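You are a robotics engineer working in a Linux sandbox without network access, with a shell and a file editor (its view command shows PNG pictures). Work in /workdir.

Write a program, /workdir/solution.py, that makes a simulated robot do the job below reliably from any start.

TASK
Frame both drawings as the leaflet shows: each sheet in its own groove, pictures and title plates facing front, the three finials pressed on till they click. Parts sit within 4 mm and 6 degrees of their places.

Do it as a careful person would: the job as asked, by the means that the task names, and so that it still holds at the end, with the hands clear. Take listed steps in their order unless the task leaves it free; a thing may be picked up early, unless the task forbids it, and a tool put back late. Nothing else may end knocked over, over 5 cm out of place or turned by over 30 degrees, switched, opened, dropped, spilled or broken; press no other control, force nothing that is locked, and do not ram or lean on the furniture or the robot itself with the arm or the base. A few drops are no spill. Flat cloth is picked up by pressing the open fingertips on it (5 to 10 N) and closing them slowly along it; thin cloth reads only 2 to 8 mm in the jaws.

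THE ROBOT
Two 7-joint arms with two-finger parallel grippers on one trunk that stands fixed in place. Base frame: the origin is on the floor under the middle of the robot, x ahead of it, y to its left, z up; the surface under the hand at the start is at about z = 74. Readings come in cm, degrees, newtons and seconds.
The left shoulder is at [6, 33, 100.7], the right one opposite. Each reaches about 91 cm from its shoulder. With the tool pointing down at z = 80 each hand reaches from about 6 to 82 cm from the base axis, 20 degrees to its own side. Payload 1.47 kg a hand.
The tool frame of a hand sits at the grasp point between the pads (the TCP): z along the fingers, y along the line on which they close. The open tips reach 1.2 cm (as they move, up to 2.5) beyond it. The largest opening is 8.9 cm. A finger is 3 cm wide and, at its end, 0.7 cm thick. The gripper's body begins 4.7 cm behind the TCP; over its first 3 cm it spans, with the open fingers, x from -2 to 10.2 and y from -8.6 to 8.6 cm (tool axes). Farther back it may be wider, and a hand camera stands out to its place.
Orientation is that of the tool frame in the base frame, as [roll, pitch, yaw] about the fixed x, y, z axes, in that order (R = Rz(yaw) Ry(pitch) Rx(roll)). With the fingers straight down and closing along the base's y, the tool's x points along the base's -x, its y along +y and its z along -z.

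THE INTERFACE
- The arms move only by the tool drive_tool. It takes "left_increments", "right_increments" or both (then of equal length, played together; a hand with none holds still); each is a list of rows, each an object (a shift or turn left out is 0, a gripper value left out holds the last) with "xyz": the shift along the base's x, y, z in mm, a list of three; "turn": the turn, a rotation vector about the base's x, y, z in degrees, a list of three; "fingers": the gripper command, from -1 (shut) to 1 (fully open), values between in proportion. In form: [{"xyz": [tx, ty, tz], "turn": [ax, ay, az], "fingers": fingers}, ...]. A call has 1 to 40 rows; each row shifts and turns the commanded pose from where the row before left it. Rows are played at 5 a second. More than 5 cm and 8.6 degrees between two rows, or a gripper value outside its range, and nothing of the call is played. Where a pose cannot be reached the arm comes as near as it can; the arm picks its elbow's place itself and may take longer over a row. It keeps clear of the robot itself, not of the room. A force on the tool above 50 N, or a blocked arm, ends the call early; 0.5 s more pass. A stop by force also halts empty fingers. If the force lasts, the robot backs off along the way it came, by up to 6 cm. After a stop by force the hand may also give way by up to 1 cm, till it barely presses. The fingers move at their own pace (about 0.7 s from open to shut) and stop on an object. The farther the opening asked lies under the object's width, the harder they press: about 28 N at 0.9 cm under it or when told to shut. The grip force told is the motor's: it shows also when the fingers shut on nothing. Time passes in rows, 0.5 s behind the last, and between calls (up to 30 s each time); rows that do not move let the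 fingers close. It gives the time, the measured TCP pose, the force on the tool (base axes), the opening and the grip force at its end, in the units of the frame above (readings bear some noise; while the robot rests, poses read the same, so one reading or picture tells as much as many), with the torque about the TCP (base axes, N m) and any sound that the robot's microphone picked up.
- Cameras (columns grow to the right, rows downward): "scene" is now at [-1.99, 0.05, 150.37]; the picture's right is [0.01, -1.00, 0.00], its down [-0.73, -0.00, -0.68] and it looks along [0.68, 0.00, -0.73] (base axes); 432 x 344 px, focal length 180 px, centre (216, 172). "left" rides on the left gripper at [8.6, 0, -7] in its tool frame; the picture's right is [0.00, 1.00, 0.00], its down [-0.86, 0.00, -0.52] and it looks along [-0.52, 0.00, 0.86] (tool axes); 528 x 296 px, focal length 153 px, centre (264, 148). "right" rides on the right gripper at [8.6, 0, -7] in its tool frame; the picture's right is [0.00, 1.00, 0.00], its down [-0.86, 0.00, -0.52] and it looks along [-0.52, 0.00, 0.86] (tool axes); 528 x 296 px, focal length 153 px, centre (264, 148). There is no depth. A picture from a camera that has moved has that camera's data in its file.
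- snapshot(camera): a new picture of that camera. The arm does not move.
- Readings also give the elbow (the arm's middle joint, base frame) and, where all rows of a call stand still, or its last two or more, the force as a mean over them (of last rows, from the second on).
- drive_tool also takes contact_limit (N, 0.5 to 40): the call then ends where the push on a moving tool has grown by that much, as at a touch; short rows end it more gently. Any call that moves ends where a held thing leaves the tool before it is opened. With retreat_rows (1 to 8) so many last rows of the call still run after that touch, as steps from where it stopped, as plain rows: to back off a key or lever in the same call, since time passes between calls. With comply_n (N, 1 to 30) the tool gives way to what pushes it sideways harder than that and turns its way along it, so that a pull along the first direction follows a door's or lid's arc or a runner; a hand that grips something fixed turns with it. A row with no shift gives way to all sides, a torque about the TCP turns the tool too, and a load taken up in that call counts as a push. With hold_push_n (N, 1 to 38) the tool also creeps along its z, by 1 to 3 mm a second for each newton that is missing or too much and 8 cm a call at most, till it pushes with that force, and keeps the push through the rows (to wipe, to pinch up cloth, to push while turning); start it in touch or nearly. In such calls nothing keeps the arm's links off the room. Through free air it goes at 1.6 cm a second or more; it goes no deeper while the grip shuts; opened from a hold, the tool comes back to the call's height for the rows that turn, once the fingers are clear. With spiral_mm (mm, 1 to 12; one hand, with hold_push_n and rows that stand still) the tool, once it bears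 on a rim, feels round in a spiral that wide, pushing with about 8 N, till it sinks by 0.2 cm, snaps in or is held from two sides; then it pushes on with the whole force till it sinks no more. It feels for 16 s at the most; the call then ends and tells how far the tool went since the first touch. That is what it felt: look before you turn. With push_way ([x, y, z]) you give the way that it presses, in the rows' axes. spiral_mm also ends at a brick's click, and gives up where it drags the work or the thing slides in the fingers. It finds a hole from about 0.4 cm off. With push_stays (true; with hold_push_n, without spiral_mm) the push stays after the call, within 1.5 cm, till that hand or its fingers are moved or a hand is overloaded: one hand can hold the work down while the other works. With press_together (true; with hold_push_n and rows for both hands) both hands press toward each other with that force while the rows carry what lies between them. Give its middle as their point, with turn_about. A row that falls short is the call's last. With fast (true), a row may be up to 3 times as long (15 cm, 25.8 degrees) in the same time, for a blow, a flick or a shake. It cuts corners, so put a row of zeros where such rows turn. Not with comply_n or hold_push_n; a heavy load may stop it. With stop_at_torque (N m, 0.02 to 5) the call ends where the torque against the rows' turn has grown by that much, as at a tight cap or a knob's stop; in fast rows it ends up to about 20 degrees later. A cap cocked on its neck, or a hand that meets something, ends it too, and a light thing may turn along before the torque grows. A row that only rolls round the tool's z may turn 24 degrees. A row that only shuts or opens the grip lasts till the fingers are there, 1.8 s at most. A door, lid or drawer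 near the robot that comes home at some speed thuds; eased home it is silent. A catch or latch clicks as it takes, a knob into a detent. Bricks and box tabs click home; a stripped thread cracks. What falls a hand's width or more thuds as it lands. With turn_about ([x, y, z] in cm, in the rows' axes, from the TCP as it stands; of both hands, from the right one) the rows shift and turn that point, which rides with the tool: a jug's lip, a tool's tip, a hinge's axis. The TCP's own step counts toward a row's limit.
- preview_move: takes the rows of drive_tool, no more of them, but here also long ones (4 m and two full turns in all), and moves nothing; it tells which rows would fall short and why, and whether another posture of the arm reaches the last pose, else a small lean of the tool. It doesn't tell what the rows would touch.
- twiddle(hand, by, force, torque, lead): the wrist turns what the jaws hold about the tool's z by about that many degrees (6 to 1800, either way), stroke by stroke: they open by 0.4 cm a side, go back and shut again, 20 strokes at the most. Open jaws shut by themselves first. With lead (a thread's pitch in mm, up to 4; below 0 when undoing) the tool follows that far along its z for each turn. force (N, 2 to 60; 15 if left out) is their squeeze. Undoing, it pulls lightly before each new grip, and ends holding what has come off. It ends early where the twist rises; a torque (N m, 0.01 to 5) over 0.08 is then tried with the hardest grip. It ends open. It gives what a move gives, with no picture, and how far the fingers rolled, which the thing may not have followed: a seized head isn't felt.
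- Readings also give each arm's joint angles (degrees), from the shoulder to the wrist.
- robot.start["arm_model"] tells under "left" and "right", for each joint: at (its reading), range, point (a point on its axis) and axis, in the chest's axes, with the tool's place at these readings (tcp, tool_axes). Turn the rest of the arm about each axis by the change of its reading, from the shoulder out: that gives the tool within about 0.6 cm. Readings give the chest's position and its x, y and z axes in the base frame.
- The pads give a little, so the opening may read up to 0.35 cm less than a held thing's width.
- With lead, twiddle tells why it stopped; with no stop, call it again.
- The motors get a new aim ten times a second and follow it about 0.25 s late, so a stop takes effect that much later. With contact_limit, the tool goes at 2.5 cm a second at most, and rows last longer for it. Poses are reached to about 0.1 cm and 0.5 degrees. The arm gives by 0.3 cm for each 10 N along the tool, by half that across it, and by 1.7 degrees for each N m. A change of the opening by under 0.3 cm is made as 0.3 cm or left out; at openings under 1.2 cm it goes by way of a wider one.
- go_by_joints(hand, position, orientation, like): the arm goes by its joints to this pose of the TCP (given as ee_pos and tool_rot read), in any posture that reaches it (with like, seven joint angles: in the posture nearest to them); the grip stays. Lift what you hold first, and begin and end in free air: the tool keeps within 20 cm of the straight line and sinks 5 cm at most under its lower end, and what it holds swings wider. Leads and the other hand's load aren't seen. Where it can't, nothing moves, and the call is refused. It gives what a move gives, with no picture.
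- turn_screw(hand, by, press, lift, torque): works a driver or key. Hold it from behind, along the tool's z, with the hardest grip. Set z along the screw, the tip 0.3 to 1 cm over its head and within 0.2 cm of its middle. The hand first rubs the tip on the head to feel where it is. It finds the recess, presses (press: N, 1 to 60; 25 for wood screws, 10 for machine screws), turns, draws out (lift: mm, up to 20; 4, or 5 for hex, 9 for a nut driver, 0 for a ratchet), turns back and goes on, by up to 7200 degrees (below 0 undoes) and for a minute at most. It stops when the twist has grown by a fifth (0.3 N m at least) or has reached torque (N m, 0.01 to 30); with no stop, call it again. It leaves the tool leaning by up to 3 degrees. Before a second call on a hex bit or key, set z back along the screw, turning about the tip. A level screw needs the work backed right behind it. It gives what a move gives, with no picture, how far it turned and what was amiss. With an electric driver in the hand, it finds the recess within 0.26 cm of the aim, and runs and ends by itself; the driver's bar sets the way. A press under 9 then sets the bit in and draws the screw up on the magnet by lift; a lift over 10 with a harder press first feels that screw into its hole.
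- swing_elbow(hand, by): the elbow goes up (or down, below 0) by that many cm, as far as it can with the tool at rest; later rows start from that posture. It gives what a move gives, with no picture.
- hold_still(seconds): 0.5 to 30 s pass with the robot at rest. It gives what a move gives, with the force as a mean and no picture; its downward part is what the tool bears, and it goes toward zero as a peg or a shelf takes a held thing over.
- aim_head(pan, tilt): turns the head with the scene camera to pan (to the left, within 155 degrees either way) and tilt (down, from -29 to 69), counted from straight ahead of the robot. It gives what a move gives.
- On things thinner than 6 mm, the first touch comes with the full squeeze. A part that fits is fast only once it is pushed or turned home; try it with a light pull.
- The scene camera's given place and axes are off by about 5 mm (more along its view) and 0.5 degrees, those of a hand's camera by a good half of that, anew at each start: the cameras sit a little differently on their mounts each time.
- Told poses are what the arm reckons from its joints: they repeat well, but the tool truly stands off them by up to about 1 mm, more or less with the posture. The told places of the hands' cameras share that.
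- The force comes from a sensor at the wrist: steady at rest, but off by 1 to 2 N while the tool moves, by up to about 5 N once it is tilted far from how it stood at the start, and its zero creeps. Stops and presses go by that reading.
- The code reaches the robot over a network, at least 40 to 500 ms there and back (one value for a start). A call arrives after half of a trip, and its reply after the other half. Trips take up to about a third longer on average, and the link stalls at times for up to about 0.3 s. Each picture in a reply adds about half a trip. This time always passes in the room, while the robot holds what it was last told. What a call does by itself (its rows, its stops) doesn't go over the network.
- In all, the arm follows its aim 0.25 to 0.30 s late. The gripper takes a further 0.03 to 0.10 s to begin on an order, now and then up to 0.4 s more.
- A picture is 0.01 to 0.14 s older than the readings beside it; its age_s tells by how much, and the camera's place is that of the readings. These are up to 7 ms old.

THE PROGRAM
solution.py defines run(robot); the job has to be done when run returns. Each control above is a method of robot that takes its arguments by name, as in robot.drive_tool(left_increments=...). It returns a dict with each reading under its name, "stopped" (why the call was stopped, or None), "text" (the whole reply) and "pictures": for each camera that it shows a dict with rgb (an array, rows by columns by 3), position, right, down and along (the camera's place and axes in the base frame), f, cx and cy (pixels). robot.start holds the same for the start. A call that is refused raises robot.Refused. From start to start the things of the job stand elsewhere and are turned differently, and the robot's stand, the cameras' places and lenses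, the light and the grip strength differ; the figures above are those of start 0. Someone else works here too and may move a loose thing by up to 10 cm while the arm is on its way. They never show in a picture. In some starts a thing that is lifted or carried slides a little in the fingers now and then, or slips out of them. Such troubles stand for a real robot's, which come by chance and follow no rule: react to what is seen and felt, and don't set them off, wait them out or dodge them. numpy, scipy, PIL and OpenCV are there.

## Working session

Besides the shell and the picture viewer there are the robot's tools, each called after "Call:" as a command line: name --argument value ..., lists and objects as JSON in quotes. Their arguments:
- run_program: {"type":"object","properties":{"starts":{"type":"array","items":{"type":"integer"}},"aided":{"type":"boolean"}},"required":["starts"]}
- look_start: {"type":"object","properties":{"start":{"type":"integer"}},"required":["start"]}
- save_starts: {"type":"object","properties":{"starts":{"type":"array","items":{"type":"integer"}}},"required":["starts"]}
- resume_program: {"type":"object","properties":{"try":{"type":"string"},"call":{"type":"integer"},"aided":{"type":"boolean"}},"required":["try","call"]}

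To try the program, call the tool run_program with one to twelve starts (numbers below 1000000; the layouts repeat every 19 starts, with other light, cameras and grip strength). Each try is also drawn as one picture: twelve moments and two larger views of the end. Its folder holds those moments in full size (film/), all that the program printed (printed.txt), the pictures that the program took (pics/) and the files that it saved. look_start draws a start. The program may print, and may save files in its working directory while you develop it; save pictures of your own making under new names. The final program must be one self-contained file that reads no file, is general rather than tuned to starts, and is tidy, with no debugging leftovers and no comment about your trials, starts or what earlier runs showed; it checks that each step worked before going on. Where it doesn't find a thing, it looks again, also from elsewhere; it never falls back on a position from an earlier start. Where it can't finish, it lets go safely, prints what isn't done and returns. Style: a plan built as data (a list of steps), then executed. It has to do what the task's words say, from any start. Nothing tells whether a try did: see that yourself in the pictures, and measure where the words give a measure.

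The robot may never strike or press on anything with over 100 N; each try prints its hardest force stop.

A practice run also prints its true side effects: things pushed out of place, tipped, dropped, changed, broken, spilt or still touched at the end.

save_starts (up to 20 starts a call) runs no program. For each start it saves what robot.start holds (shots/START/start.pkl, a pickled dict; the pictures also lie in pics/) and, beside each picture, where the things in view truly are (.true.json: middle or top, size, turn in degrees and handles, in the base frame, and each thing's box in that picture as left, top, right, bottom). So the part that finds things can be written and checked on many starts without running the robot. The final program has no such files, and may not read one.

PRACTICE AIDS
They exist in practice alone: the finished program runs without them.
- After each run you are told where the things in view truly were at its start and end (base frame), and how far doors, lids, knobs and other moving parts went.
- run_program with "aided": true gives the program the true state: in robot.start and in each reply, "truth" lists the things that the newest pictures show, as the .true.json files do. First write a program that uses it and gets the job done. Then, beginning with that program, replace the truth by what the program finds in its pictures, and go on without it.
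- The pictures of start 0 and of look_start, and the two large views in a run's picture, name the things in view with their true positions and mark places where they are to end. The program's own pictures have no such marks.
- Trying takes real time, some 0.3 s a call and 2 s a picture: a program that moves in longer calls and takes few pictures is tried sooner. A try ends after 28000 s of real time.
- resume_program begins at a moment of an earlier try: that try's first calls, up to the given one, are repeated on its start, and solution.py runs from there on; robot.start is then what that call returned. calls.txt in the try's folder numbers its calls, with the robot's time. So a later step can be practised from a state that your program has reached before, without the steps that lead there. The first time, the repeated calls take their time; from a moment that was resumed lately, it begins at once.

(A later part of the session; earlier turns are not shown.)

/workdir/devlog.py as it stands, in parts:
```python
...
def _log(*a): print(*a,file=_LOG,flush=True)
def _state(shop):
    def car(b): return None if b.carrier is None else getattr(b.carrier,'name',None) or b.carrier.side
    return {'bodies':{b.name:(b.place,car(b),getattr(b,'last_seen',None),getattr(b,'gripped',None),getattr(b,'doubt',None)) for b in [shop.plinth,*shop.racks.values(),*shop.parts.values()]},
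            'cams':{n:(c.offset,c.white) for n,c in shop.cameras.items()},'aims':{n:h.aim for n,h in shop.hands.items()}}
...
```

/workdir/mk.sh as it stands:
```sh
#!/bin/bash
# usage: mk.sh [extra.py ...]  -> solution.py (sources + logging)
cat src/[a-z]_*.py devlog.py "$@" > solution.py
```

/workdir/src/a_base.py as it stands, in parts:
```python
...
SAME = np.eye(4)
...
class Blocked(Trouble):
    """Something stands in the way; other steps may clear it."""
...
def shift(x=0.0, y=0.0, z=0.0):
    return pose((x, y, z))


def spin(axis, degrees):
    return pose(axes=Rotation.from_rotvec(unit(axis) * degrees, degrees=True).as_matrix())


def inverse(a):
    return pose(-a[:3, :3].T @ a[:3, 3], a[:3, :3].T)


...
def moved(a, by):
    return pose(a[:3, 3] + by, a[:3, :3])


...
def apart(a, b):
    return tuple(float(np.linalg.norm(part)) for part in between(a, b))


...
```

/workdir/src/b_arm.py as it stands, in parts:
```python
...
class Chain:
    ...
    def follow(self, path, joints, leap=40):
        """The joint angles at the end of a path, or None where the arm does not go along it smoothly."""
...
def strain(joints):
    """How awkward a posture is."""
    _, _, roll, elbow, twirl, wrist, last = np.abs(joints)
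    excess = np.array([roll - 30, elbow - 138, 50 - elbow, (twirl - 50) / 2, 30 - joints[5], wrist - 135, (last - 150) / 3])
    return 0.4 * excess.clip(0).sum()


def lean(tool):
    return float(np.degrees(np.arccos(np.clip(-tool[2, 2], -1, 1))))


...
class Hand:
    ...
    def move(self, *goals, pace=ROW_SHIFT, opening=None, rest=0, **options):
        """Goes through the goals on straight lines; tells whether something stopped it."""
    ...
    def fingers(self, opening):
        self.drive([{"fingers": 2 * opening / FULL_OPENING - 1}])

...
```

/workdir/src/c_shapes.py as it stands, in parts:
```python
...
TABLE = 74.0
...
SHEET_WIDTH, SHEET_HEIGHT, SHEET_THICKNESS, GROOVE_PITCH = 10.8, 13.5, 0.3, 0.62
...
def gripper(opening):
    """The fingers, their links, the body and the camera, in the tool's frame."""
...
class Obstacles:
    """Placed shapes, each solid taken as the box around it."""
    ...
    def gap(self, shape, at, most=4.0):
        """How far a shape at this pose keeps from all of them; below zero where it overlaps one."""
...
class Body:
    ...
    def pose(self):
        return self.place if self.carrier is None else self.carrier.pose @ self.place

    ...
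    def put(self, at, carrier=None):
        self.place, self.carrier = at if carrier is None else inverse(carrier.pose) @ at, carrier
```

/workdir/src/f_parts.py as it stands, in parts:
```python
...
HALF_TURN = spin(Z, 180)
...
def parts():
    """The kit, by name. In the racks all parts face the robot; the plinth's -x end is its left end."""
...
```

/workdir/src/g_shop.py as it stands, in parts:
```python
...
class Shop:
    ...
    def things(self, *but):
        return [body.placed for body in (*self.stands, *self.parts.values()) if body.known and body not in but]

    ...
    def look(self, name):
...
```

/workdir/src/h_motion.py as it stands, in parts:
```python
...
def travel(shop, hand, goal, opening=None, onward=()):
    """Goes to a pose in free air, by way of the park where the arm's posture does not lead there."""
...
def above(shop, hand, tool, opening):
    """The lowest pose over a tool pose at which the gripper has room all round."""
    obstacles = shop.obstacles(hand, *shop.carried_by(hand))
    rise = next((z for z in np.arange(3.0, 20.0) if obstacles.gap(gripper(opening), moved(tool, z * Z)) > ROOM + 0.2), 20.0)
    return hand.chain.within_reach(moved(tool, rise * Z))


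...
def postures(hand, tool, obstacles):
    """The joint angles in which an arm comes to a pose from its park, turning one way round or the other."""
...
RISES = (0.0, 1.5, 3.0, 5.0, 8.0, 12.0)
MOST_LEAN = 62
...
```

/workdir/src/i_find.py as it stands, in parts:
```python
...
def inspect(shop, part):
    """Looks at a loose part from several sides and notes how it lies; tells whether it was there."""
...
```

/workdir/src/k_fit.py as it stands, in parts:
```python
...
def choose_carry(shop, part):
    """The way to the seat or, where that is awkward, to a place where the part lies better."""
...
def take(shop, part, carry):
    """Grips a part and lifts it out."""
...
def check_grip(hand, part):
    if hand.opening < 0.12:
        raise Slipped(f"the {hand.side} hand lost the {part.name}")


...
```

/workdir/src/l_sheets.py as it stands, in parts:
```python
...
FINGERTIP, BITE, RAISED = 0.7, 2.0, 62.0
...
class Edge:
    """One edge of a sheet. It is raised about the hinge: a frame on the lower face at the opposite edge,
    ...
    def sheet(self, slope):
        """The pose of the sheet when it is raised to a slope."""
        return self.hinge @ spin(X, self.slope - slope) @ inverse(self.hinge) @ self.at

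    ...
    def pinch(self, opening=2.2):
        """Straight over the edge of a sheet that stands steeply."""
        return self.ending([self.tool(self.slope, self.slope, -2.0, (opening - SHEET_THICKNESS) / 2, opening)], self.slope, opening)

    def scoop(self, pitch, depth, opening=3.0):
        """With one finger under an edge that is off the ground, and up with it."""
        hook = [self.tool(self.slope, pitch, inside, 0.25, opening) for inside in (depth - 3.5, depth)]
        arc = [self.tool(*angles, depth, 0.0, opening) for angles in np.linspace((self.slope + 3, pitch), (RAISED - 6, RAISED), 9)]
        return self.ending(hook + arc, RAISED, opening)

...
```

```bash
cd /workdir && cat >> src/l_sheets.py <<'E'


def effort_along(hand, path, opening, obstacles):
    """What speaks against a path that is come to from above; infinite where the gripper has no room or the arm fails."""
    marks = path[:2] + path[2:-1:max(1, len(path) // 8)] + path[-1:]
    gaps = []
    for tool in marks + [moved(path[0], z * Z) for z in RISES[1:]]:
        gaps.append(obstacles.gap(gripper(opening), tool))
        if gaps[-1] < 0.1 or lean(tool) > MOST_LEAN:
            return np.inf
    ends = [(joints, hand.chain.follow(marks, joints)) for joints in postures(hand, path[0], obstacles)]
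    return min((max(strain(first), strain(last)) for first, last in ends if last is not None), default=np.inf) + 3 / np.mean(gaps)


def lay_down(shop, hand, part):
    """Lays the held sheet flat on a free spot of the table, face up if that can be."""
    others, obstacles, choices = Obstacles(shop.things(part)), shop.obstacles(hand, part), []
    for x, y, yaw, face in itertools.product((32, 38), range(-40, 41, 10), range(0, 360, 45), (-90, 90)):
        flat = shift(x, y, TABLE + SHEET_THICKNESS / 2) @ spin(Z, yaw) @ spin(X, face) @ pose(-part.shape.middle)
        if others.gap(part.shape, flat) > 1.5:
            lifts = [Edge(flat, quarter, 0, camera) for quarter in range(4) for camera in (SAME, HALF_TURN)]
            edge = min(lifts, key=lambda edge: apart(edge.pinch().grip, inverse(part.place))[1])
            start = edge.sheet(RAISED) @ inverse(part.place)
            path = [start] + [start @ inverse(edge.scoop(45, 0.5).path[-1]) @ edge.tool(*angles, 0.8, 0.0, 3.0)
                              for angles in np.linspace((RAISED - 6, RAISED), (8, 45), 7)]
            path = [start] + [edge.tool(*angles, 0.8, 0.0, 3.0) for angles in np.linspace((RAISED - 6, RAISED), (8, 45), 7)]
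            path.append(path[-1] @ shift(z=-3))
            choices.append((6 * (face > 0) + 0.1 * abs(y - 20 * hand.sign), path, flat))
    best = (np.inf, None, None)
    for cost, path, flat in sorted(choices, key=lambda choice: choice[0]):
        if cost < best[0]:
            cost += effort_along(hand, [moved(tool, 0.3 * Z) for tool in path], 3.0, obstacles)
            best = min(best, (cost, path, flat), key=lambda choice: choice[0])
    _, path, flat = best
    if path is None:
        raise Blocked(f"there is no room to lay the {part.name} down")
    travel(shop, hand, moved(path[0], 3 * Z), onward=path)
    hand.move(moved(path[0], -0.3 * Z), pace=0.3, contact_limit=3)
    check_grip(hand, part)
    part.put(flat)
    hand.fingers(3.0)
    with contextlib.suppress(Slipped):
        hand.move(*path[1:], pace=1.2, contact_limit=6)
    hand.move(above(shop, hand, hand.aim, 3.0))
E
sed -i '/path = \[start\] + \[start @ inverse/,+1d' src/l_sheets.py
cat > tmp/x1.py <<'E'
def _tr(shop,key='backing'):
    v=shop.look('scene'); _log('TRUTH',[(t['centre'],t['yaw'],t['tilt']) for t in v.truth if key in t['name']])
def _exp(shop,name):
    part=shop.parts[name]; rack=shop.racks['left']
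    take(shop,part,choose_carry(shop,part)); hand=part.carrier
    lay_down(shop,hand,part); _log('LAID',part.middle,part.pose[:3,2]); _tr(shop)
    _log('INSPECT',inspect(shop,part)); _pk.dump(_state(shop),open(f'state_c{_N[1]}.pkl','wb')); _log('STEP fit the left backing',f'c{_N[1]}')
    raise SystemExit
_mp=make_plan
def make_plan(): return [s._replace(action=_exp) if s.words=='fit the left backing' else s for s in _mp()]
E
./mk.sh tmp/extra.py tmp/x1.py
```

```text
(no output)
```

Call:
resume_program --try "027_start26" --call 96 --aided true

```text
start 26: the program ran to its end; ended at 206 s after 16 calls; force stops 0; side effects: none; picture: runs/028_start26/film.png
truly, at the start (base frame, cm): frame plinth middle [57.2, -3.0, 75.2], turned -26.0 degrees; end post middle [64.0, 24.0, 82.9], turned -90.0 degrees; middle post middle [64.0, 18.2, 82.9], turned -90.0 degrees; end post middle [63.3, -31.7, 82.9], turned 87.0 degrees; glazing pane middle [60.5, 34.0, 81.1], turned -90.0 degrees; window mount middle [55.8, 34.0, 81.2], turned -90.0 degrees; pot study middle [51.5, 34.0, 81.1], turned -90.0 degrees; backing board middle [65.0, 34.0, 81.1], turned -90.0 degrees; gold title plate middle [51.5, 24.0, 76.4], turned -90.0 degrees; glazing pane middle [59.2, -41.5, 81.1], turned -93.0 degrees; window mount middle [54.6, -41.2, 81.2], turned -93.0 degrees; leaf study middle [50.3, -41.0, 81.1], turned -93.0 degrees; backing board middle [63.7, -41.7, 81.1], turned -93.0 degrees; silver title plate middle [50.8, -31.0, 76.4], turned -93.0 degrees; top rail middle [61.6, -25.7, 77.2], turned -3.0 degrees; finial middle [57.0, 24.0, 77.3], turned -90.0 degrees
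truly, at the end (base frame, cm): frame plinth middle [51.3, -3.8, 75.2], turned -89.0 degrees; end post middle [52.5, 8.4, 83.5], turned -89.0 degrees; middle post middle [52.7, -3.8, 83.5], turned -89.0 degrees; end post middle [53.0, -16.0, 83.5], turned 91.0 degrees; glazing pane middle [60.5, 34.0, 81.1], turned -90.0 degrees; window mount middle [55.8, 34.0, 81.2], turned -90.0 degrees; pot study middle [51.5, 34.0, 81.1], turned -90.0 degrees; backing board middle [37.9, 22.1, 74.1], turned -180.0 degrees; gold title plate middle [51.5, 24.0, 76.4], turned -90.0 degrees; glazing pane middle [59.2, -41.5, 81.1], turned -93.0 degrees; window mount middle [54.6, -41.2, 81.2], turned -93.0 degrees; leaf study middle [50.3, -41.0, 81.1], turned -93.0 degrees; backing board middle [63.7, -41.7, 81.1], turned -93.0 degrees; silver title plate middle [50.8, -31.0, 76.4], turned -93.0 degrees; top rail middle [61.6, -25.7, 77.2], turned -3.0 degrees; finial middle [57.0, 24.0, 77.3], turned -90.0 degrees
calls 112 views 4 cpu 2
```

```bash
cd /workdir && wc -l src/*.py && cat src/a_base.py src/b_arm.py
```

```text
   124 src/a_base.py
   192 src/b_arm.py
   228 src/c_shapes.py
   237 src/d_sight.py
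    88 src/e_hunt.py
   112 src/f_parts.py
    68 src/g_shop.py
   180 src/h_motion.py
   262 src/i_find.py
   144 src/j_plinth.py
   276 src/k_fit.py
    94 src/l_sheets.py
    79 src/z_plan.py
  2084 total
"""Builds the standing double picture frame of the leaflet.

Lengths are in cm and angles in degrees; poses are 4 x 4 matrices in the base frame.
"""
import contextlib
import functools
import itertools
from collections import namedtuple

import cv2
import numpy as np
from scipy import sparse
from scipy.sparse.csgraph import dijkstra
from scipy.spatial import ConvexHull
from scipy.spatial.transform import Rotation

# ---------------------------------------------------------------------------- poses

X, Y, Z = np.eye(3)
SAME = np.eye(4)


class Trouble(Exception):
    """Something did not go as planned; the step at hand may be tried again."""


class Slipped(Trouble):
    """The thing in the hand is gone."""


class Blocked(Trouble):
    """Something stands in the way; other steps may clear it."""


def unit(v):
    v = np.asarray(v, float)
    return v / np.linalg.norm(v)


def pose(place=(0, 0, 0), axes=None):
    result = np.eye(4)
    result[:3, 3] = place
    if axes is not None:
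        result[:3, :3] = axes
    return result


def shift(x=0.0, y=0.0, z=0.0):
    return pose((x, y, z))


def spin(axis, degrees):
    return pose(axes=Rotation.from_rotvec(unit(axis) * degrees, degrees=True).as_matrix())


def inverse(a):
    return pose(-a[:3, :3].T @ a[:3, 3], a[:3, :3].T)


def apply(a, points):
    return np.asarray(points, float) @ a[:3, :3].T + a[:3, 3]


def moved(a, by):
    return pose(a[:3, 3] + by, a[:3, :3])


def at_height(a, z):
    return moved(a, Z * (z - a[2, 3]))


def levelled(a, z):
    """The pose that stands upright at a height, where and as turned as the given one."""
    return at_height(pose(a[:3, 3]) @ spin(Z, bearing(a[:3, 0])), z)


def twist(six):
    """The pose of a shift (three values) and a rotation vector in degrees (three more), or many such poses."""
    result = np.tile(SAME, np.shape(six)[:-1] + (1, 1))
    result[..., :3, 3] = six[..., :3]
    result[..., :3, :3] = Rotation.from_rotvec(six[..., 3:], degrees=True).as_matrix()
    return result


def untwist(a):
    return np.r_[a[:3, 3], Rotation.from_matrix(a[:3, :3]).as_rotvec(degrees=True)]


def between(a, b):
    """The shift and the turn, in base axes, that lead from pose a to pose b."""
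    return b[:3, 3] - a[:3, 3], Rotation.from_matrix(b[:3, :3] @ a[:3, :3].T).as_rotvec(degrees=True)


def apart(a, b):
    return tuple(float(np.linalg.norm(part)) for part in between(a, b))


def blend(a, b, share):
    way, turn = between(a, b)
    return pose(a[:3, 3] + share * way, Rotation.from_rotvec(share * turn, degrees=True).as_matrix() @ a[:3, :3])


def wrap(degrees):
    return (degrees + 180.0) % 360.0 - 180.0


def bearing(v):
    return float(np.degrees(np.arctan2(v[1], v[0])))


def heading(degrees):
    return np.array([np.cos(np.radians(degrees)), np.sin(np.radians(degrees)), 0.0])


def frame(place, z, x):
    """The pose at a place with this z axis and its x axis as near to x as can be."""
    z = unit(z)
    x = unit(x - z * np.dot(x, z))
    return pose(place, np.column_stack([x, np.cross(z, x), z]))


def pointing_down(place, camera_side, lean=0.0):
    """A tool pose with the camera toward a bearing and the fingers leaning that way too."""
    return frame(place, -Z, heading(camera_side)) @ spin(Y, lean)


# ---------------------------------------------------------------------------- arms

FULL_OPENING = 8.9
ROW_SHIFT, ROW_TURN, MOST_ROWS = 4.0, 8.0, 40
ARM_LENGTH, WRIST_BACK, WRIST_ASIDE = 63.6, 24.7, 7.6


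def tip_reach(opening):
    """How far the fingertips stand beyond the TCP."""
    return float(np.interp(opening, [0, 1, 2, 3, 4, 6, 7.5, 8.9], [2.45, 2.52, 2.54, 2.5, 2.42, 2.13, 1.76, 1.24]))


class Chain:
    """The joints of one arm, to tell beforehand what it reaches."""

    def __init__(self, start, side):
        model = start["arm_model"][side]
        chest = pose(start["chest position"], np.array(start["chest axes"]).T)
        self.rest = np.array(model["at"])
        self.low, self.high = (np.array(model["range"], float) + (2, -2)).T
        self.low[3] = 35.0
        self.points = apply(chest, model["point"])
        self.axes = np.array([unit(chest[:3, :3] @ axis) for axis in model["axis"]])
        axes = Rotation.from_matrix(np.array(model["tool_axes"]).T).as_matrix()
        self.tool = chest @ pose(model["tcp"], axes)

    def forward(self, joints):
        """The tool's pose, and a point and the direction of each joint's axis."""
        turns = Rotation.from_rotvec(self.axes * (joints - self.rest)[:, None], degrees=True).as_matrix()
        link, points, axes = np.eye(4), [], []
        for point, axis, turn in zip(self.points, self.axes, turns):
            points.append(apply(link, point))
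            axes.append(link[:3, :3] @ axis)
            link = link @ pose(point - turn @ point, turn)
        return link @ self.tool, np.array(points), np.array(axes)

    def solve(self, goal, joints):
        """Joint angles near the given ones that reach the goal well inside their ranges, or None."""
        joints = np.array(joints, float)
        for _ in range(40):
            tool, points, axes = self.forward(joints)
            way, turn = between(tool, goal)
            if np.linalg.norm(way) < 0.05 and np.linalg.norm(turn) < 0.2:
                return joints
            slope = np.vstack([np.radians(np.cross(axes, tool[:3, 3] - points)).T, 0.3 * axes.T])
            for _ in range(2):
                step = slope.T @ np.linalg.solve(slope @ slope.T + 2e-4 * np.eye(6), np.r_[way, 0.3 * turn])
                slope[:, ((joints <= self.low) & (step < 0)) | ((joints >= self.high) & (step > 0))] = 0
            joints = np.clip(joints + step * min(1.0, 25.0 / max(np.abs(step).max(), 1.0)), self.low, self.high)
        return None

    def follow(self, path, joints, leap=40):
        """The joint angles at the end of a path, or None where the arm does not go along it smoothly."""
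        most_roll, least_wrist = max(75, abs(joints[2]) + 10), min(4, joints[5] - 5)
        for goal in path:
            before, joints = joints, self.solve(goal, joints)
            if joints is None or np.abs(joints - before).max() > leap or abs(joints[2]) > most_roll or joints[5] < least_wrist:
                return None
        return joints

    def within_reach(self, goal):
        """The goal, with the tool leaning outward as far as the arm needs that."""
        for _ in range(20):
            arm = apply(goal, -WRIST_BACK * Z) - self.points[0]
            along = arm @ goal[:3, 2]
            if np.hypot(along, np.sqrt(arm @ arm - along ** 2) - WRIST_ASIDE) < ARM_LENGTH:
                break
            goal = pose(goal[:3, 3], (spin(np.cross(arm, Z), 1.5) @ goal)[:3, :3])
        return goal


def strain(joints):
    """How awkward a posture is."""
    _, _, roll, elbow, twirl, wrist, last = np.abs(joints)
    excess = np.array([roll - 30, elbow - 138, 50 - elbow, (twirl - 50) / 2, 30 - joints[5], wrist - 135, (last - 150) / 3])
    return 0.4 * excess.clip(0).sum()


def lean(tool):
    return float(np.degrees(np.arccos(np.clip(-tool[2, 2], -1, 1))))


def stations(start, *goals, pace=ROW_SHIFT, sweep=ROW_TURN):
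    """Poses a row apart on straight lines through the goals."""
    path = []
    for goal in goals:
        way, turn = apart(start, goal)
        count = max(1, int(np.ceil(way / pace - 1e-3)), int(np.ceil(turn / sweep - 1e-3)))
        path += [blend(start, goal, (i + 1) / count) for i in range(count)]
        start = goal
    return path


class Hand:
    """One arm with its gripper. It keeps count of the pose that it was last told."""

    def __init__(self, link, side):
        self.link, self.side = link, side
        self.sign = 1 if side == "left" else -1
        self.chain = Chain(link.robot.start, side)
        self.aim = self.pose
        self.park = pointing_down((34, 42 * self.sign, 110), 90 * self.sign)
        self.rest = self.chain.solve(self.park, (-18, -35, 0, 126, 0, 89, 72))

    def reading(self, name):
        return np.array(self.link.last[f"{self.side}_{name}"], float)

    @property
    def pose(self):
        return pose(self.reading("ee_pos"), Rotation.from_euler("xyz", self.reading("tool_rot"), degrees=True).as_matrix())

    @property
    def opening(self):
        return float(self.reading("opening"))

    @property
    def joints(self):
        return self.reading("joint angles")

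    @property
    def force(self):
        return self.reading("contact_force")

    def drive(self, rows, **options):
        reply = self.link.call("drive_tool", **{f"{self.side}_increments": rows}, **options)
        if reply["stopped"] and "left the tool" in reply["stopped"]:
            self.aim = self.pose
            raise Slipped(f"the {self.side} hand lost what it held")
        return reply["stopped"]

    def move(self, *goals, pace=ROW_SHIFT, opening=None, rest=0, **options):
        """Goes through the goals on straight lines; tells whether something stopped it."""
        path = [self.aim] + stations(self.aim, *goals, pace=pace, sweep=min(5 * pace, ROW_TURN))
        path += [path[-1]] * rest
        for first in range(0, len(path) - 1, MOST_ROWS):
            part = path[first:first + MOST_ROWS + 1]
            rows = [{"xyz": (10 * way).tolist(), "turn": turn.tolist()} for way, turn in map(between, part, part[1:])]
            if opening is not None:
                rows[0]["fingers"] = 2 * opening / FULL_OPENING - 1
            if self.drive(rows, **options):
                fine = [blend(a, b, share) for a, b in zip(part, part[1:]) for share in np.linspace(0, 1, 21)]
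                self.aim = min(fine, key=lambda p: np.dot(apart(p, self.pose), (1.0, 0.05)))
                return True
            self.aim = part[-1]
        return False

    def corrected(self, goal):
        """The pose to tell the hand so that it comes to the goal, given by how much it misses its aim now."""
        return goal @ inverse(self.pose) @ self.aim

    def nudge(self, by, **options):
        return self.move(moved(self.aim, by), **options)

    def fingers(self, opening):
        self.drive([{"fingers": 2 * opening / FULL_OPENING - 1}])

    def swing(self, joints):
        goal = self.chain.forward(np.array(joints, float))[0]
        self.link.call("go_by_joints", hand=self.side, position=goal[:3, 3].tolist(), like=list(map(float, joints)),
                       orientation=Rotation.from_matrix(goal[:3, :3]).as_euler("xyz", degrees=True).tolist())
        self.aim = goal

    def swing_home(self):
        """Goes to the park by the joints, which sets the posture anew. A twisted arm unwinds stretched out."""
        try:
            self.swing(self.rest)
        except Trouble:
            for joints in np.linspace(self.joints, self.rest, 3):
                self.swing((joints[0], 18, joints[2], 68, 0, 94, joints[6]))
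            self.swing(self.rest)


class Link:
    """The robot with its last readings and the sounds heard since they were last asked for."""

    def __init__(self, robot):
        self.robot, self.last, self.sounds = robot, robot.start, []

    def call(self, name, **arguments):
        try:
            self.last = getattr(self.robot, name)(**arguments)
        except self.robot.Refused as refusal:
            raise Trouble(f"{name} was refused: {refusal}") from refusal
        if self.last.get("heard"):
            self.sounds.append(str(self.last["heard"]))
        return self.last

    def heard(self, sound):
        sounds, self.sounds = self.sounds, []
        return any(sound in one for one in sounds)
```

```bash
cd /workdir && cat src/c_shapes.py src/d_sight.py
```

```text
# ---------------------------------------------------------------------------- shapes

Placed = namedtuple("Placed", "shape pose")


class Solid:
    """A convex lump. Each edge is a row of its two ends and the normals of its two faces."""

    def __init__(self, corners):
        self.corners = np.array(corners, float)
        hull = ConvexHull(self.corners)
        normals = hull.equations[:, :3]
        self.planes = np.unique(hull.equations.round(5), axis=0)
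        self.low, self.high = self.corners.min(axis=0), self.corners.max(axis=0)
        self.edges = np.array([[*self.corners[np.delete(hull.simplices[face], k)], normals[face], normals[other]]
                               for face, others in enumerate(hull.neighbors) for k, other in enumerate(others)
                               if face < other and normals[face] @ normals[other] < 0.9999])

    def distance(self, points):
        """Roughly how far points lie outside; below zero inside."""
        return (points @ self.planes[:, :3].T + self.planes[:, 3]).max(axis=-1)

    def hides(self, eye, points):
        """Which points lie behind or inside it, seen from the eye."""
        at_eye = self.planes[:, :3] @ eye + self.planes[:, 3] + 0.02
        at_point = points @ self.planes[:, :3].T + self.planes[:, 3] + 0.02
        with np.errstate(divide="ignore", invalid="ignore"):
            crossing = at_eye / (at_eye - at_point)
        enters = np.where(at_point < at_eye, crossing, 0.0).max(axis=1)
        leaves = np.where(at_point > at_eye, crossing, 1.0).min(axis=1)
        return (enters < leaves) & ~((at_eye > 0) & (at_point > 0)).any(axis=1)


def corners(xs, ys, zs):
    return np.array(list(itertools.product(xs, ys, zs)), float)


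def box(width, depth, bottom, top, x=0.0, y=0.0):
    return Solid(corners((x - width / 2, x + width / 2), (y - depth / 2, y + depth / 2), (bottom, top)))


def circle(x, y, z, radius, count=12):
    return np.array([(x, y, z) + radius * heading(360 * i / count) for i in range(count)])


def oblong(x, y, z, width, depth):
    return np.array([(x + i * width / 2, y + j * depth / 2, z) for i, j in ((-1, -1), (1, -1), (1, 1), (-1, 1))])


def turned(*rings):
    """A round solid about z, from rings given as (height, radius)."""
    return Solid(np.vstack([circle(0, 0, z, radius, 16) for z, radius in rings]))


class Shape:
    """Solids, each with the name of its colour, and the rims of the holes in their top faces."""

    def __init__(self, *pieces, holes=()):
        self.colours, self.solids = zip(*pieces)
        rims = [[a, b, Z, Z] for hole in holes for a, b in zip(hole, np.roll(hole, 1, axis=0))]
        self.edges = np.vstack([solid.edges for solid in self.solids] + [np.reshape(rims, (-1, 4, 3))])
        self.corners = np.vstack([solid.corners for solid in self.solids])
        self.low, self.high = self.corners.min(axis=0), self.corners.max(axis=0)
        self.middle = (self.low + self.high) / 2
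        self.radius = np.linalg.norm(self.high - self.low) / 2
        self.flat = (self.high - self.low).min() < 0.5

    def distance(self, points):
        return np.min([solid.distance(points) for solid in self.solids], axis=0)

    def bulk(self):
        """For tests of clearance: sixteen corners of each solid, and the directions of all faces."""
        lumps = [solid if len(solid.corners) <= 16 else Solid(corners(*zip(solid.low, solid.high))) for solid in self.solids]
        normals = np.vstack([solid.planes[:, :3] for solid in lumps])
        normals = np.unique((normals * np.sign(normals @ (1, 0.01, 0.1))[:, None]).round(3), axis=0)
        return np.array([np.resize(solid.corners, (16, 3)) for solid in lumps]), normals

    def filling(self):
        """Points spread through the solids that have the shape's main colour."""
        points = np.random.default_rng(0).uniform(self.low, self.high, (600, 3))
        main = [solid.distance(points) for colour, solid in zip(self.colours, self.solids) if colour == self.colours[0]]
        return points[np.min(main, axis=0) < 0][:80]

    def halo(self):
        """Points a little outside its outline as seen from the front."""
        points = np.random.default_rng(0).uniform(self.low - 1.2, self.high + 1.2, (1200, 3)) * (1, 0, 1)
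        return points[abs(self.distance(points) - 0.8) < 0.4][:50]


TABLE = 74.0
POST_PITCH, POST_LINE, POST_HEIGHT, PIN_HEIGHT = 12.2, 1.4, 13.6, 2.1
SHEET_WIDTH, SHEET_HEIGHT, SHEET_THICKNESS, GROOVE_PITCH = 10.8, 13.5, 0.3, 0.62
PLATE_LINE, RAIL_THICKNESS = -3.1, 1.2

# Each shape has its origin where it bears on what carries it; its front is its -y side.
PLINTH = Shape(("walnut", box(29.0, 9.2, -2.25, 0)),
               holes=[oblong(i * POST_PITCH, POST_LINE, 0, 1.3, 1.9) for i in (-1, 0, 1)]
               + [oblong(i * POST_PITCH / 2, PLATE_LINE, 0, 5.8, 0.45) for i in (-1, 1)])
POST = Shape(("walnut", box(2.2, 3.0, 0, POST_HEIGHT)), ("walnut", box(1.2, 1.8, -1.5, 0)),
             ("beech", turned((POST_HEIGHT, 0.4), (POST_HEIGHT + PIN_HEIGHT, 0.4))))
RAIL = Shape(("walnut", box(27.2, 3.2, 0, RAIL_THICKNESS)),
             holes=[circle(i * POST_PITCH, 0, RAIL_THICKNESS, 0.5) for i in (-1, 0, 1)])
FINIAL = Shape(("gold", turned((0, 0.84), (1.15, 0.84))),
               ("gold", turned((1.36, 0.55), (1.69, 0.84), (2.14, 0.95), (2.59, 0.84), (3.0, 0.4))))


def sheet(colour):
    return Shape((colour, box(SHEET_WIDTH, SHEET_THICKNESS, 0, SHEET_HEIGHT)))


def window_mount(border=1.5):
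    inner = SHEET_WIDTH - 2 * border
    sides = [box(border, SHEET_THICKNESS, 0, SHEET_HEIGHT, x=i * (SHEET_WIDTH - border) / 2) for i in (-1, 1)]
    bars = [box(inner, SHEET_THICKNESS, z, z + border) for z in (0, SHEET_HEIGHT - border)]
    return Shape(*[("green", solid) for solid in sides + bars])


def title_plate(colour):
    return Shape((colour, box(5.6, 0.3, -1.0, 1.8)))


SHEET_SLOTS = {"drawing": -10.5, "mount": -6.0, "pane": -1.5, "backing": 3.0}


def rack(sign):
    slots = [oblong(x, 6 * sign, 0, 0.4, 11.0) for x in SHEET_SLOTS.values()]
    return Shape(("beech", box(27.7, 24.9, -1.65, 0)), holes=slots)


@functools.cache
def gripper(opening):
    """The fingers, their links, the body and the camera, in the tool's frame."""
    half, tip = opening / 2, tip_reach(opening)
    solids = []
    for side in (-1, 1):
        solids += [Solid(corners((-1.5, 1.5), (side * half, side * (half + 0.7)), (tip - 3.7, tip))),
                   Solid(corners((-1.5, 1.5), (side * half, side * (half + 1.35)), (tip - 3.7, tip - 1.3))),
                   Solid(np.vstack([corners((-1.5, 1.5), (side * half, side * (half + 2.0)), (tip - 3.5,)),
                                    corners((-1.5, 1.5), (side * 0.3, side * (half / 2 + 5.9)), (-4.7, -6.0))]))]
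    solids += [Solid(np.vstack([corners((-2.3, 2.3), (-4.5, 4.5), (-4.7,)), corners((-3.3, 3.3), (-5.2, 5.2), (-7, -14))])),
               box(2.5, 3.8, -14, -8.5, x=-4.25), box(3.0, 3.0, -10, -6.4, x=9.6), box(8.0, 3.0, -12, -9, x=6)]
    return Shape(*[("black", solid) for solid in solids])


@functools.cache
def limb(length):
    return Shape(("white", turned((-4, 6.0), (length + 4, 6.0))))


def limbs(chain, joints):
    """The upper arm, the forearm and the wrist as placed shapes."""
    tool, points, _ = chain.forward(joints)
    ends = [points[0], points[3], points[4], apply(tool, -19 * Z)]
    return [Placed(limb(round(np.linalg.norm(b - a))), frame(a, b - a, X + Y + Z / 7)) for a, b in zip(ends, ends[1:])]


def screened(eye, points, things):
    """Which points lie behind these placed shapes, seen from the eye."""
    rays = points - eye
    rays /= np.linalg.norm(rays, axis=1, keepdims=True)
    result = np.zeros(len(points), bool)
    for shape, at in things:
        to_middle = apply(at, shape.middle) - eye
        near = np.flatnonzero(to_middle @ to_middle - (rays @ to_middle) ** 2 < shape.radius ** 2)
        if len(near):
            back = inverse(at)
            local_eye, local = apply(back, eye), apply(back, points[near])
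            for colour, solid in zip(shape.colours, shape.solids):
                if colour != "glass" and solid.distance(local_eye) > 0:
                    result[near] |= solid.hides(local_eye, local)
    return result


class Obstacles:
    """Placed shapes, each solid taken as the box around it."""

    def __init__(self, things):
        self.frames = np.array([at @ pose((s.low + s.high) / 2) for shape, at in things for s in shape.solids])
        self.halves = np.array([(s.high - s.low) / 2 for shape, _ in things for s in shape.solids])

    def gap(self, shape, at, most=4.0):
        """How far a shape at this pose keeps from all of them; below zero where it overlaps one."""
        local = inverse(at) @ self.frames
        outside = np.abs(np.einsum("mji,mj->mi", local[:, :3, :3], shape.middle - local[:, :3, 3])) - self.halves
        near = np.linalg.norm(outside.clip(0), axis=1) < shape.radius + most
        if not near.any():
            return most
        lumps, normals = shape.bulk
        sides, middles = local[near, :3, :3].transpose(0, 2, 1), local[near, :3, 3]
        crossed = np.cross(sides[:, :, None], np.eye(3)).reshape(-1, 9, 3) + 1e-6
        axes = np.concatenate([sides, crossed, np.broadcast_to(normals, (len(sides),) + normals.shape)], axis=1)
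        axes = axes / np.linalg.norm(axes, axis=2, keepdims=True)
        extent = (np.abs(axes @ sides.transpose(0, 2, 1)) * self.halves[near, None]).sum(axis=2)
        spans = (lumps @ axes.reshape(-1, 3).T - np.einsum("maj,mj->ma", axes, middles).ravel())
        apartness = np.maximum(spans.min(axis=1), -spans.max(axis=1)).reshape(-1, *extent.shape) - extent
        return min(most, float(apartness.max(axis=2).min()))


class Body:
    """A thing of the job. Its place is kept relative to what carries it: another body, a hand or nothing."""

    def __init__(self, name, shape, place=None, carrier=None):
        self.name, self.shape, self.place, self.carrier = name, shape, place, carrier
        self.complaints = 0

    @property
    def known(self):
        return self.place is not None and getattr(self.carrier, "known", True)

    @property
    def pose(self):
        return self.place if self.carrier is None else self.carrier.pose @ self.place

    @property
    def middle(self):
        return apply(self.pose, self.shape.middle)

    @property
    def placed(self):
        return Placed(self.shape, self.pose)

    def put(self, at, carrier=None):
        self.place, self.carrier = at if carrier is None else inverse(carrier.pose) @ at, carrier


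# ---------------------------------------------------------------------------- fitting edges to pictures

Probes = namedtuple("Probes", "points pixels normals lengths peaks weights")
Fit = namedtuple("Fit", "pose length support share matches")

# A material's ranges of warmth and of greenness, and how much its lightness and warmth count as greenness.
# The faint ones hardly differ from the table.
Colour = namedtuple("Colour", "warmth greenness by_lightness by_warmth faint", defaults=[0.0, 0.0, False])
COLOURS = {"walnut": Colour((0.15, 1.0), (-0.4, -0.025), 0.06), "board": Colour((0.45, 0.8), (-0.12, -0.025), 0.06),
           "beech": Colour((0.15, 1.0), (-0.2, 0.3)), "gold": Colour((0.45, 2.5), (0.1, 0.7)),
           "green": Colour((-0.4, 0.31), (0.065, 0.4), -0.025), "cream": Colour((0.08, 0.25), (-0.015, 0.025), 0.0, -0.12),
           "cloth": Colour((-3.0, -0.35), (-0.5, 0.5)), "silver": Colour((-0.15, 0.3), (-0.03, 0.045), faint=True),
           "blue": Colour((-0.2, 0.14), (-0.045, -0.006), -0.015, -0.12, True),
           "glass": Colour((-0.2, 0.9), (0.012, 0.07), 0.0, -0.12, True)}


class Camera:
    """What has been learnt of a camera: how it truly sits on its mount, and its colour cast."""

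    def __init__(self, name):
        self.name, self.offset, self.white = name, np.eye(4), None


class View:
    """One picture, with the robot's own parts as they stood in it."""

    def __init__(self, camera, picture, screens):
        self.camera, self.screens = camera, screens
        self.rgb = picture["rgb"].astype(np.float32)
        axes = np.column_stack([picture[key] for key in ("right", "down", "along")])
        self.told = pose(picture["position"], Rotation.from_matrix(axes).as_matrix())
        self.focal, self.centre = picture["f"], np.array([picture["cx"], picture["cy"]])
        self.size = np.array(self.rgb.shape[1::-1])

    @property
    def pose(self):
        return self.told @ self.camera.offset

    def project(self, points, at=None):
        """Pixels and depths of points in the base frame."""
        local = apply(inverse(self.pose if at is None else at), points)
        depth = np.maximum(local[..., 2], 0.5)
        return self.centre + self.focal * local[..., :2] / depth[..., None], local[..., 2]

    def shows(self, pixels, depth, margin=2):
        return (depth > 1.0) & ((pixels > margin) & (pixels < self.size - margin)).all(axis=-1)

    def sample(self, image, pixels):
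        where = (pixels - 0.5).astype(np.float32).reshape(len(pixels), -1, 2)
        values = cv2.remap(image, where, None, cv2.INTER_CUBIC, borderMode=cv2.BORDER_REPLICATE)
        return values.reshape(pixels.shape[:-1] + image.shape[2:])

    def hidden(self, points, things):
        """Which points are screened by the robot or by these placed shapes."""
        return screened(self.pose[:3, 3], points, list(things) + self.screens)

    def table(self):
        """The colours that it shows at points spread over the table."""
        points = corners(np.arange(26, 80, 2), np.arange(-44, 45, 2), [TABLE])
        pixels, depth = self.project(points)
        pixels = pixels[self.shows(pixels, depth) & ~self.hidden(points, [])]
        return 1 + (self.sample(self.rgb, pixels).clip(0) if len(pixels) > 10 else self.rgb.reshape(-1, 3))

    def balance(self):
        """Learns the camera's colour cast from the grey of the table."""
        self.camera.white = np.median(self.table / self.table.mean(axis=1, keepdims=True), axis=0)

    def tints(self):
        """For each pixel its lightness, warmth (red against blue) and greenness, as logarithms against the table."""
        smooth = cv2.GaussianBlur(self.rgb, (0, 0), 0.6) / self.camera.white
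        red, green, blue = cv2.split(np.log(smooth + 8).astype(np.float32))
        grey = np.log(np.percentile(self.table.mean(axis=1), 65) + 8)
        return (red + green + blue) / 3 - grey, red - blue, green - (red + blue) / 2

    def likeness(self, colour):
        """For each pixel, from 0 to 1, how well it has the colour."""
        lightness, warmth, greenness = self.tints
        colour, result = COLOURS[colour], 1.0
        greenness = greenness + colour.by_lightness * lightness + colour.by_warmth * warmth
        if colour.faint:
            greenness = cv2.GaussianBlur(greenness, (0, 0), 1.0)
        for tint, (low, high), soft in zip((warmth, greenness), colour, (0.06, 0.008 if colour.faint else 0.015)):
            result = result * np.clip(np.minimum(tint - low, high - tint) / soft + 0.5, 0, 1)
        return result

    def cover(self, things, colours=None, rim=1):
        """A mask of the pixels that the solids of these colours take up, with a rim around them."""
        mask = np.zeros(self.rgb.shape[:2], np.uint8)
        for shape, at in things:
            for colour, solid in zip(shape.colours, shape.solids):
                pixels, depth = self.project(apply(at, solid.corners))
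                if (colours is None or colour in colours) and depth.max() > 1 and depth.min() > -3:
                    cv2.fillConvexPoly(mask, cv2.convexHull((pixels - 0.5).round().astype(np.int32)), 1)
        return cv2.dilate(mask, np.ones((2 * rim + 1, 2 * rim + 1))) > 0

    def slope(self, points, normals, about, at=None):
        """Pixels by which edge points move along their normals for each cm and degree of a twist of frame `about`."""
        at = self.pose if at is None else at
        local = apply(inverse(at), points)
        tilt = -(normals * local[:, :2]).sum(axis=1) / local[:, 2]
        way = (np.column_stack([normals, tilt]) * self.focal / local[:, 2:]) @ at[:3, :3].T
        return np.hstack([way @ about[:3, :3], np.radians(np.cross(points - about[:3, 3], way)) @ about[:3, :3]])

    def probe(self, things, others, reach):
        """Cuts the visible edges of placed shapes into short pieces and finds the colour steps across each."""
        edges = np.vstack([np.concatenate([apply(at, shape.edges[:, :2]), shape.edges[:, 2:] @ at[:3, :3].T], axis=1)
                           for shape, at in things])
        facing = np.einsum("nkj,nj->nk", edges[:, 2:], self.pose[:3, 3] - edges[:, 0]) > 0
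        bend = (edges[:, 2] * edges[:, 3]).sum(axis=1)
        rounded = (bend > 0.6) & (bend < 0.99995)
        ends = edges[np.where(rounded, facing.sum(axis=1) == 1, facing.any(axis=1)), :2]
        pixels, depth = self.project(ends)
        spans = np.minimum(np.linalg.norm(pixels[:, 1] - pixels[:, 0], axis=1), 400)
        counts = np.where((depth.max(axis=1) > 1) & (spans > 0.5), np.ceil(spans / 7), 0).astype(int)
        edge = np.repeat(np.arange(len(ends)), counts)
        piece = np.arange(len(edge)) - np.repeat(np.cumsum(counts) - counts, counts)
        shares = (piece[:, None] + np.linspace(0.1, 0.9, 5)) / counts[edge, None]
        points = ends[edge, :1] + shares[..., None] * (ends[edge, 1:] - ends[edge, :1])
        pixels, depth = self.project(points)
        keep = self.shows(pixels, depth).all(axis=1)
        keep[keep] = ~self.hidden(points[keep, ::2].reshape(-1, 3), things + others).reshape(-1, 3).any(axis=1)
        if not keep.any():
            return None
        points, pixels = points[keep, 2], pixels[keep]
        along = pixels[:, -1] - pixels[:, 0]
        lengths = np.linalg.norm(along, axis=1) + 1e-6
        normals = along[:, ::-1] * (-1, 1) / lengths[:, None]
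        offsets = np.arange(-reach - 1.5, reach + 1.6, 0.5)
        profile = self.sample(self.rgb, pixels[:, None] + offsets[:, None, None] * normals[:, None, None]).mean(axis=2)
        step = np.linalg.norm(profile[:, 2:] - profile[:, :-2], axis=2)
        before, here, after = step[:, :-2], step[:, 1:-1], step[:, 2:]
        strength = np.where((here > before) & (here >= after), here, 0)
        places = offsets[2:-2] + 0.25 * (after - before) / np.maximum(2 * here - before - after, 1e-3)
        best = np.argsort(-strength, axis=1)[:, :4]
        strength = np.take_along_axis(strength, best, axis=1)
        weights = strength ** 2 / (strength ** 2 + 6.0 ** 2) * np.sqrt(strength / (strength[:, :1] + 1e-6))
        return Probes(points, pixels[:, 2], normals, np.minimum(lengths / 5.6, 1.5),
                      np.take_along_axis(places, best, axis=1), weights)


def agreement(offsets, peaks, weights, blur):
    """How well each probe, moved by its offset, meets each of its colour steps."""
    return weights * np.exp(-0.5 * ((offsets[..., None] - peaks) / blur) ** 2)


def settle(slope, peaks, weights, lengths, start, prior, blurs):
    """Moves the unknowns (in units of their spread) till the probes lie on the steps nearest to them."""
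    x, rows = start, np.arange(len(peaks))
    for blur in blurs:
        met = agreement(slope @ x, peaks, weights, blur)
        nearest = met.argmax(axis=1)
        weight = lengths * met[rows, nearest] / max(blur, 0.7) ** 2
        x = np.linalg.solve((slope.T * weight) @ slope + np.eye(len(x)), slope.T @ (weight * peaks[rows, nearest]) - prior)
    return x


def fit_edges(pieces, start, spread, views, others, about=None, focus=np.inf):
    """The pose near `start` at which the edges of the pieces (shapes placed in its frame) match the views.

    `spread` holds the likely error along and about each axis of the frame `about`; edges count
    less where they are farther from it than `focus`.
    """
    about = start if about is None else about
    spread, total, random = np.array(spread, float), np.zeros(6), np.random.default_rng(0)
    extent = max(np.linalg.norm(apply(start @ at, shape.middle) - about[:3, 3]) + shape.radius for shape, at in pieces)
    doubt = spread[:3].max() + np.radians(spread[3:].max()) * extent / 2
    for stage in range(3):
        at = about @ twist(total * spread) @ inverse(about) @ start
        things = [Placed(shape, at @ local) for shape, local in pieces]
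        found = []
        for view in views:
            scale = view.focal / max(np.linalg.norm(view.pose[:3, 3] - about[:3, 3]), 8.0)
            probes = view.probe(things, others, np.clip(2.5 * doubt * scale, 3, 24) if stage == 0 else 3)
            if probes is not None:
                nearness = 1 / (1 + (np.linalg.norm(probes.points - about[:3, 3], axis=1) / focus) ** 4)
                found.append((view, probes._replace(lengths=probes.lengths * nearness)))
        if not found:
            return Fit(start, 0.0, 0.0, 0.0, [])
        slope = np.vstack([view.slope(p.points, p.normals, about) for view, p in found]) * spread
        peaks, weights, lengths = (np.concatenate([getattr(p, key) for _, p in found]) for key in ("peaks", "weights", "lengths"))
        starts = [np.zeros(6)]
        if stage == 0:
            tries = random.normal(size=(1500, 6))
            blur = np.clip(0.4 * np.median(np.linalg.norm(slope, axis=1)), 0.8, 3.0)
            scores = agreement(tries @ slope.T, peaks, weights, blur).max(axis=2) @ lengths
            starts += list(tries[np.argsort(-scores)[:12]])
        blurs = (blur, blur, 0.7 * blur + 0.2, 1.0, 0.8, 0.8) if stage == 0 else (1.0, 0.8, 0.6, 0.6)
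        ends = [settle(slope, peaks, weights, lengths, x, total, blurs) for x in starts]
        step = max(ends, key=lambda x: agreement(slope @ x, peaks, weights, 0.7).max(axis=1) @ lengths - 0.3 * x @ x)
        total = total + step
    matches, support = [], 0.0
    for view, p in found:
        met = agreement(view.slope(p.points, p.normals, about) * spread @ step, p.peaks, p.weights, 0.7)
        offsets = p.peaks[np.arange(len(met)), met.argmax(axis=1)]
        weight = met.max(axis=1) * p.lengths
        matches.append((view, apply(inverse(at), p.points), p.pixels + offsets[:, None] * p.normals, p.normals, weight))
        support += weight.sum()
    return Fit(about @ twist(total * spread) @ inverse(about) @ start, lengths.sum(), support, support / lengths.sum(), matches)


MOUNT_DOUBT = np.array([0.3, 0.3, 0.4, 0.35, 0.35, 0.35])
ARM_DOUBT = np.array([0.05, 0.05, 0.05, 0.08, 0.08, 0.08])
ON_TABLE = np.array([1.0, 1.0, 0.02, 0.02, 0.02, 2.0])


def calibrate(camera, sightings):
    """Finds how a camera sits on its mount, and returns the corrected poses of the things that it saw.

    A sighting is a thing's pose, the spread of that pose and its matches in some views.
    """
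    views = list({id(match[0]): match[0] for _, _, matches in sightings for match in matches}.values())
    spreads = np.array([MOUNT_DOUBT] + [ARM_DOUBT] * len(views) + [spread for _, spread, _ in sightings])
    x = np.zeros_like(spreads)
    for blur in (6.0, 2.0, 1.0, 0.6, 0.5, 0.5):
        changes = [twist(six) for six in x * spreads]
        system, pull = np.eye(x.size), -x.ravel()
        for thing, (at, _, matches) in enumerate(sightings, 1 + len(views)):
            at = at @ changes[thing]
            for view, local, pixels, normals, weight in matches:
                shot = 1 + views.index(view)
                eye = view.told @ changes[0] @ changes[shot]
                points = apply(at, local)
                miss = ((pixels - view.project(points, eye)[0]) * normals).sum(axis=1)
                slope = np.zeros((len(points),) + x.shape)
                slope[:, 0] = slope[:, shot] = -view.slope(points, normals, eye, eye)
                slope[:, thing] = view.slope(points, normals, at, eye)
                slope = (slope * spreads).reshape(len(points), -1)
                weighted = slope.T * (weight / (1 + (miss / blur) ** 2) / 0.6 ** 2)
                system += weighted @ slope
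                pull += weighted @ miss
        x += np.linalg.solve(system, pull).reshape(x.shape)
    camera.offset = twist(x[0] * spreads[0])
    return [at @ twist(six) for (at, _, _), six in zip(sightings, (x * spreads)[1 + len(views):])]
```

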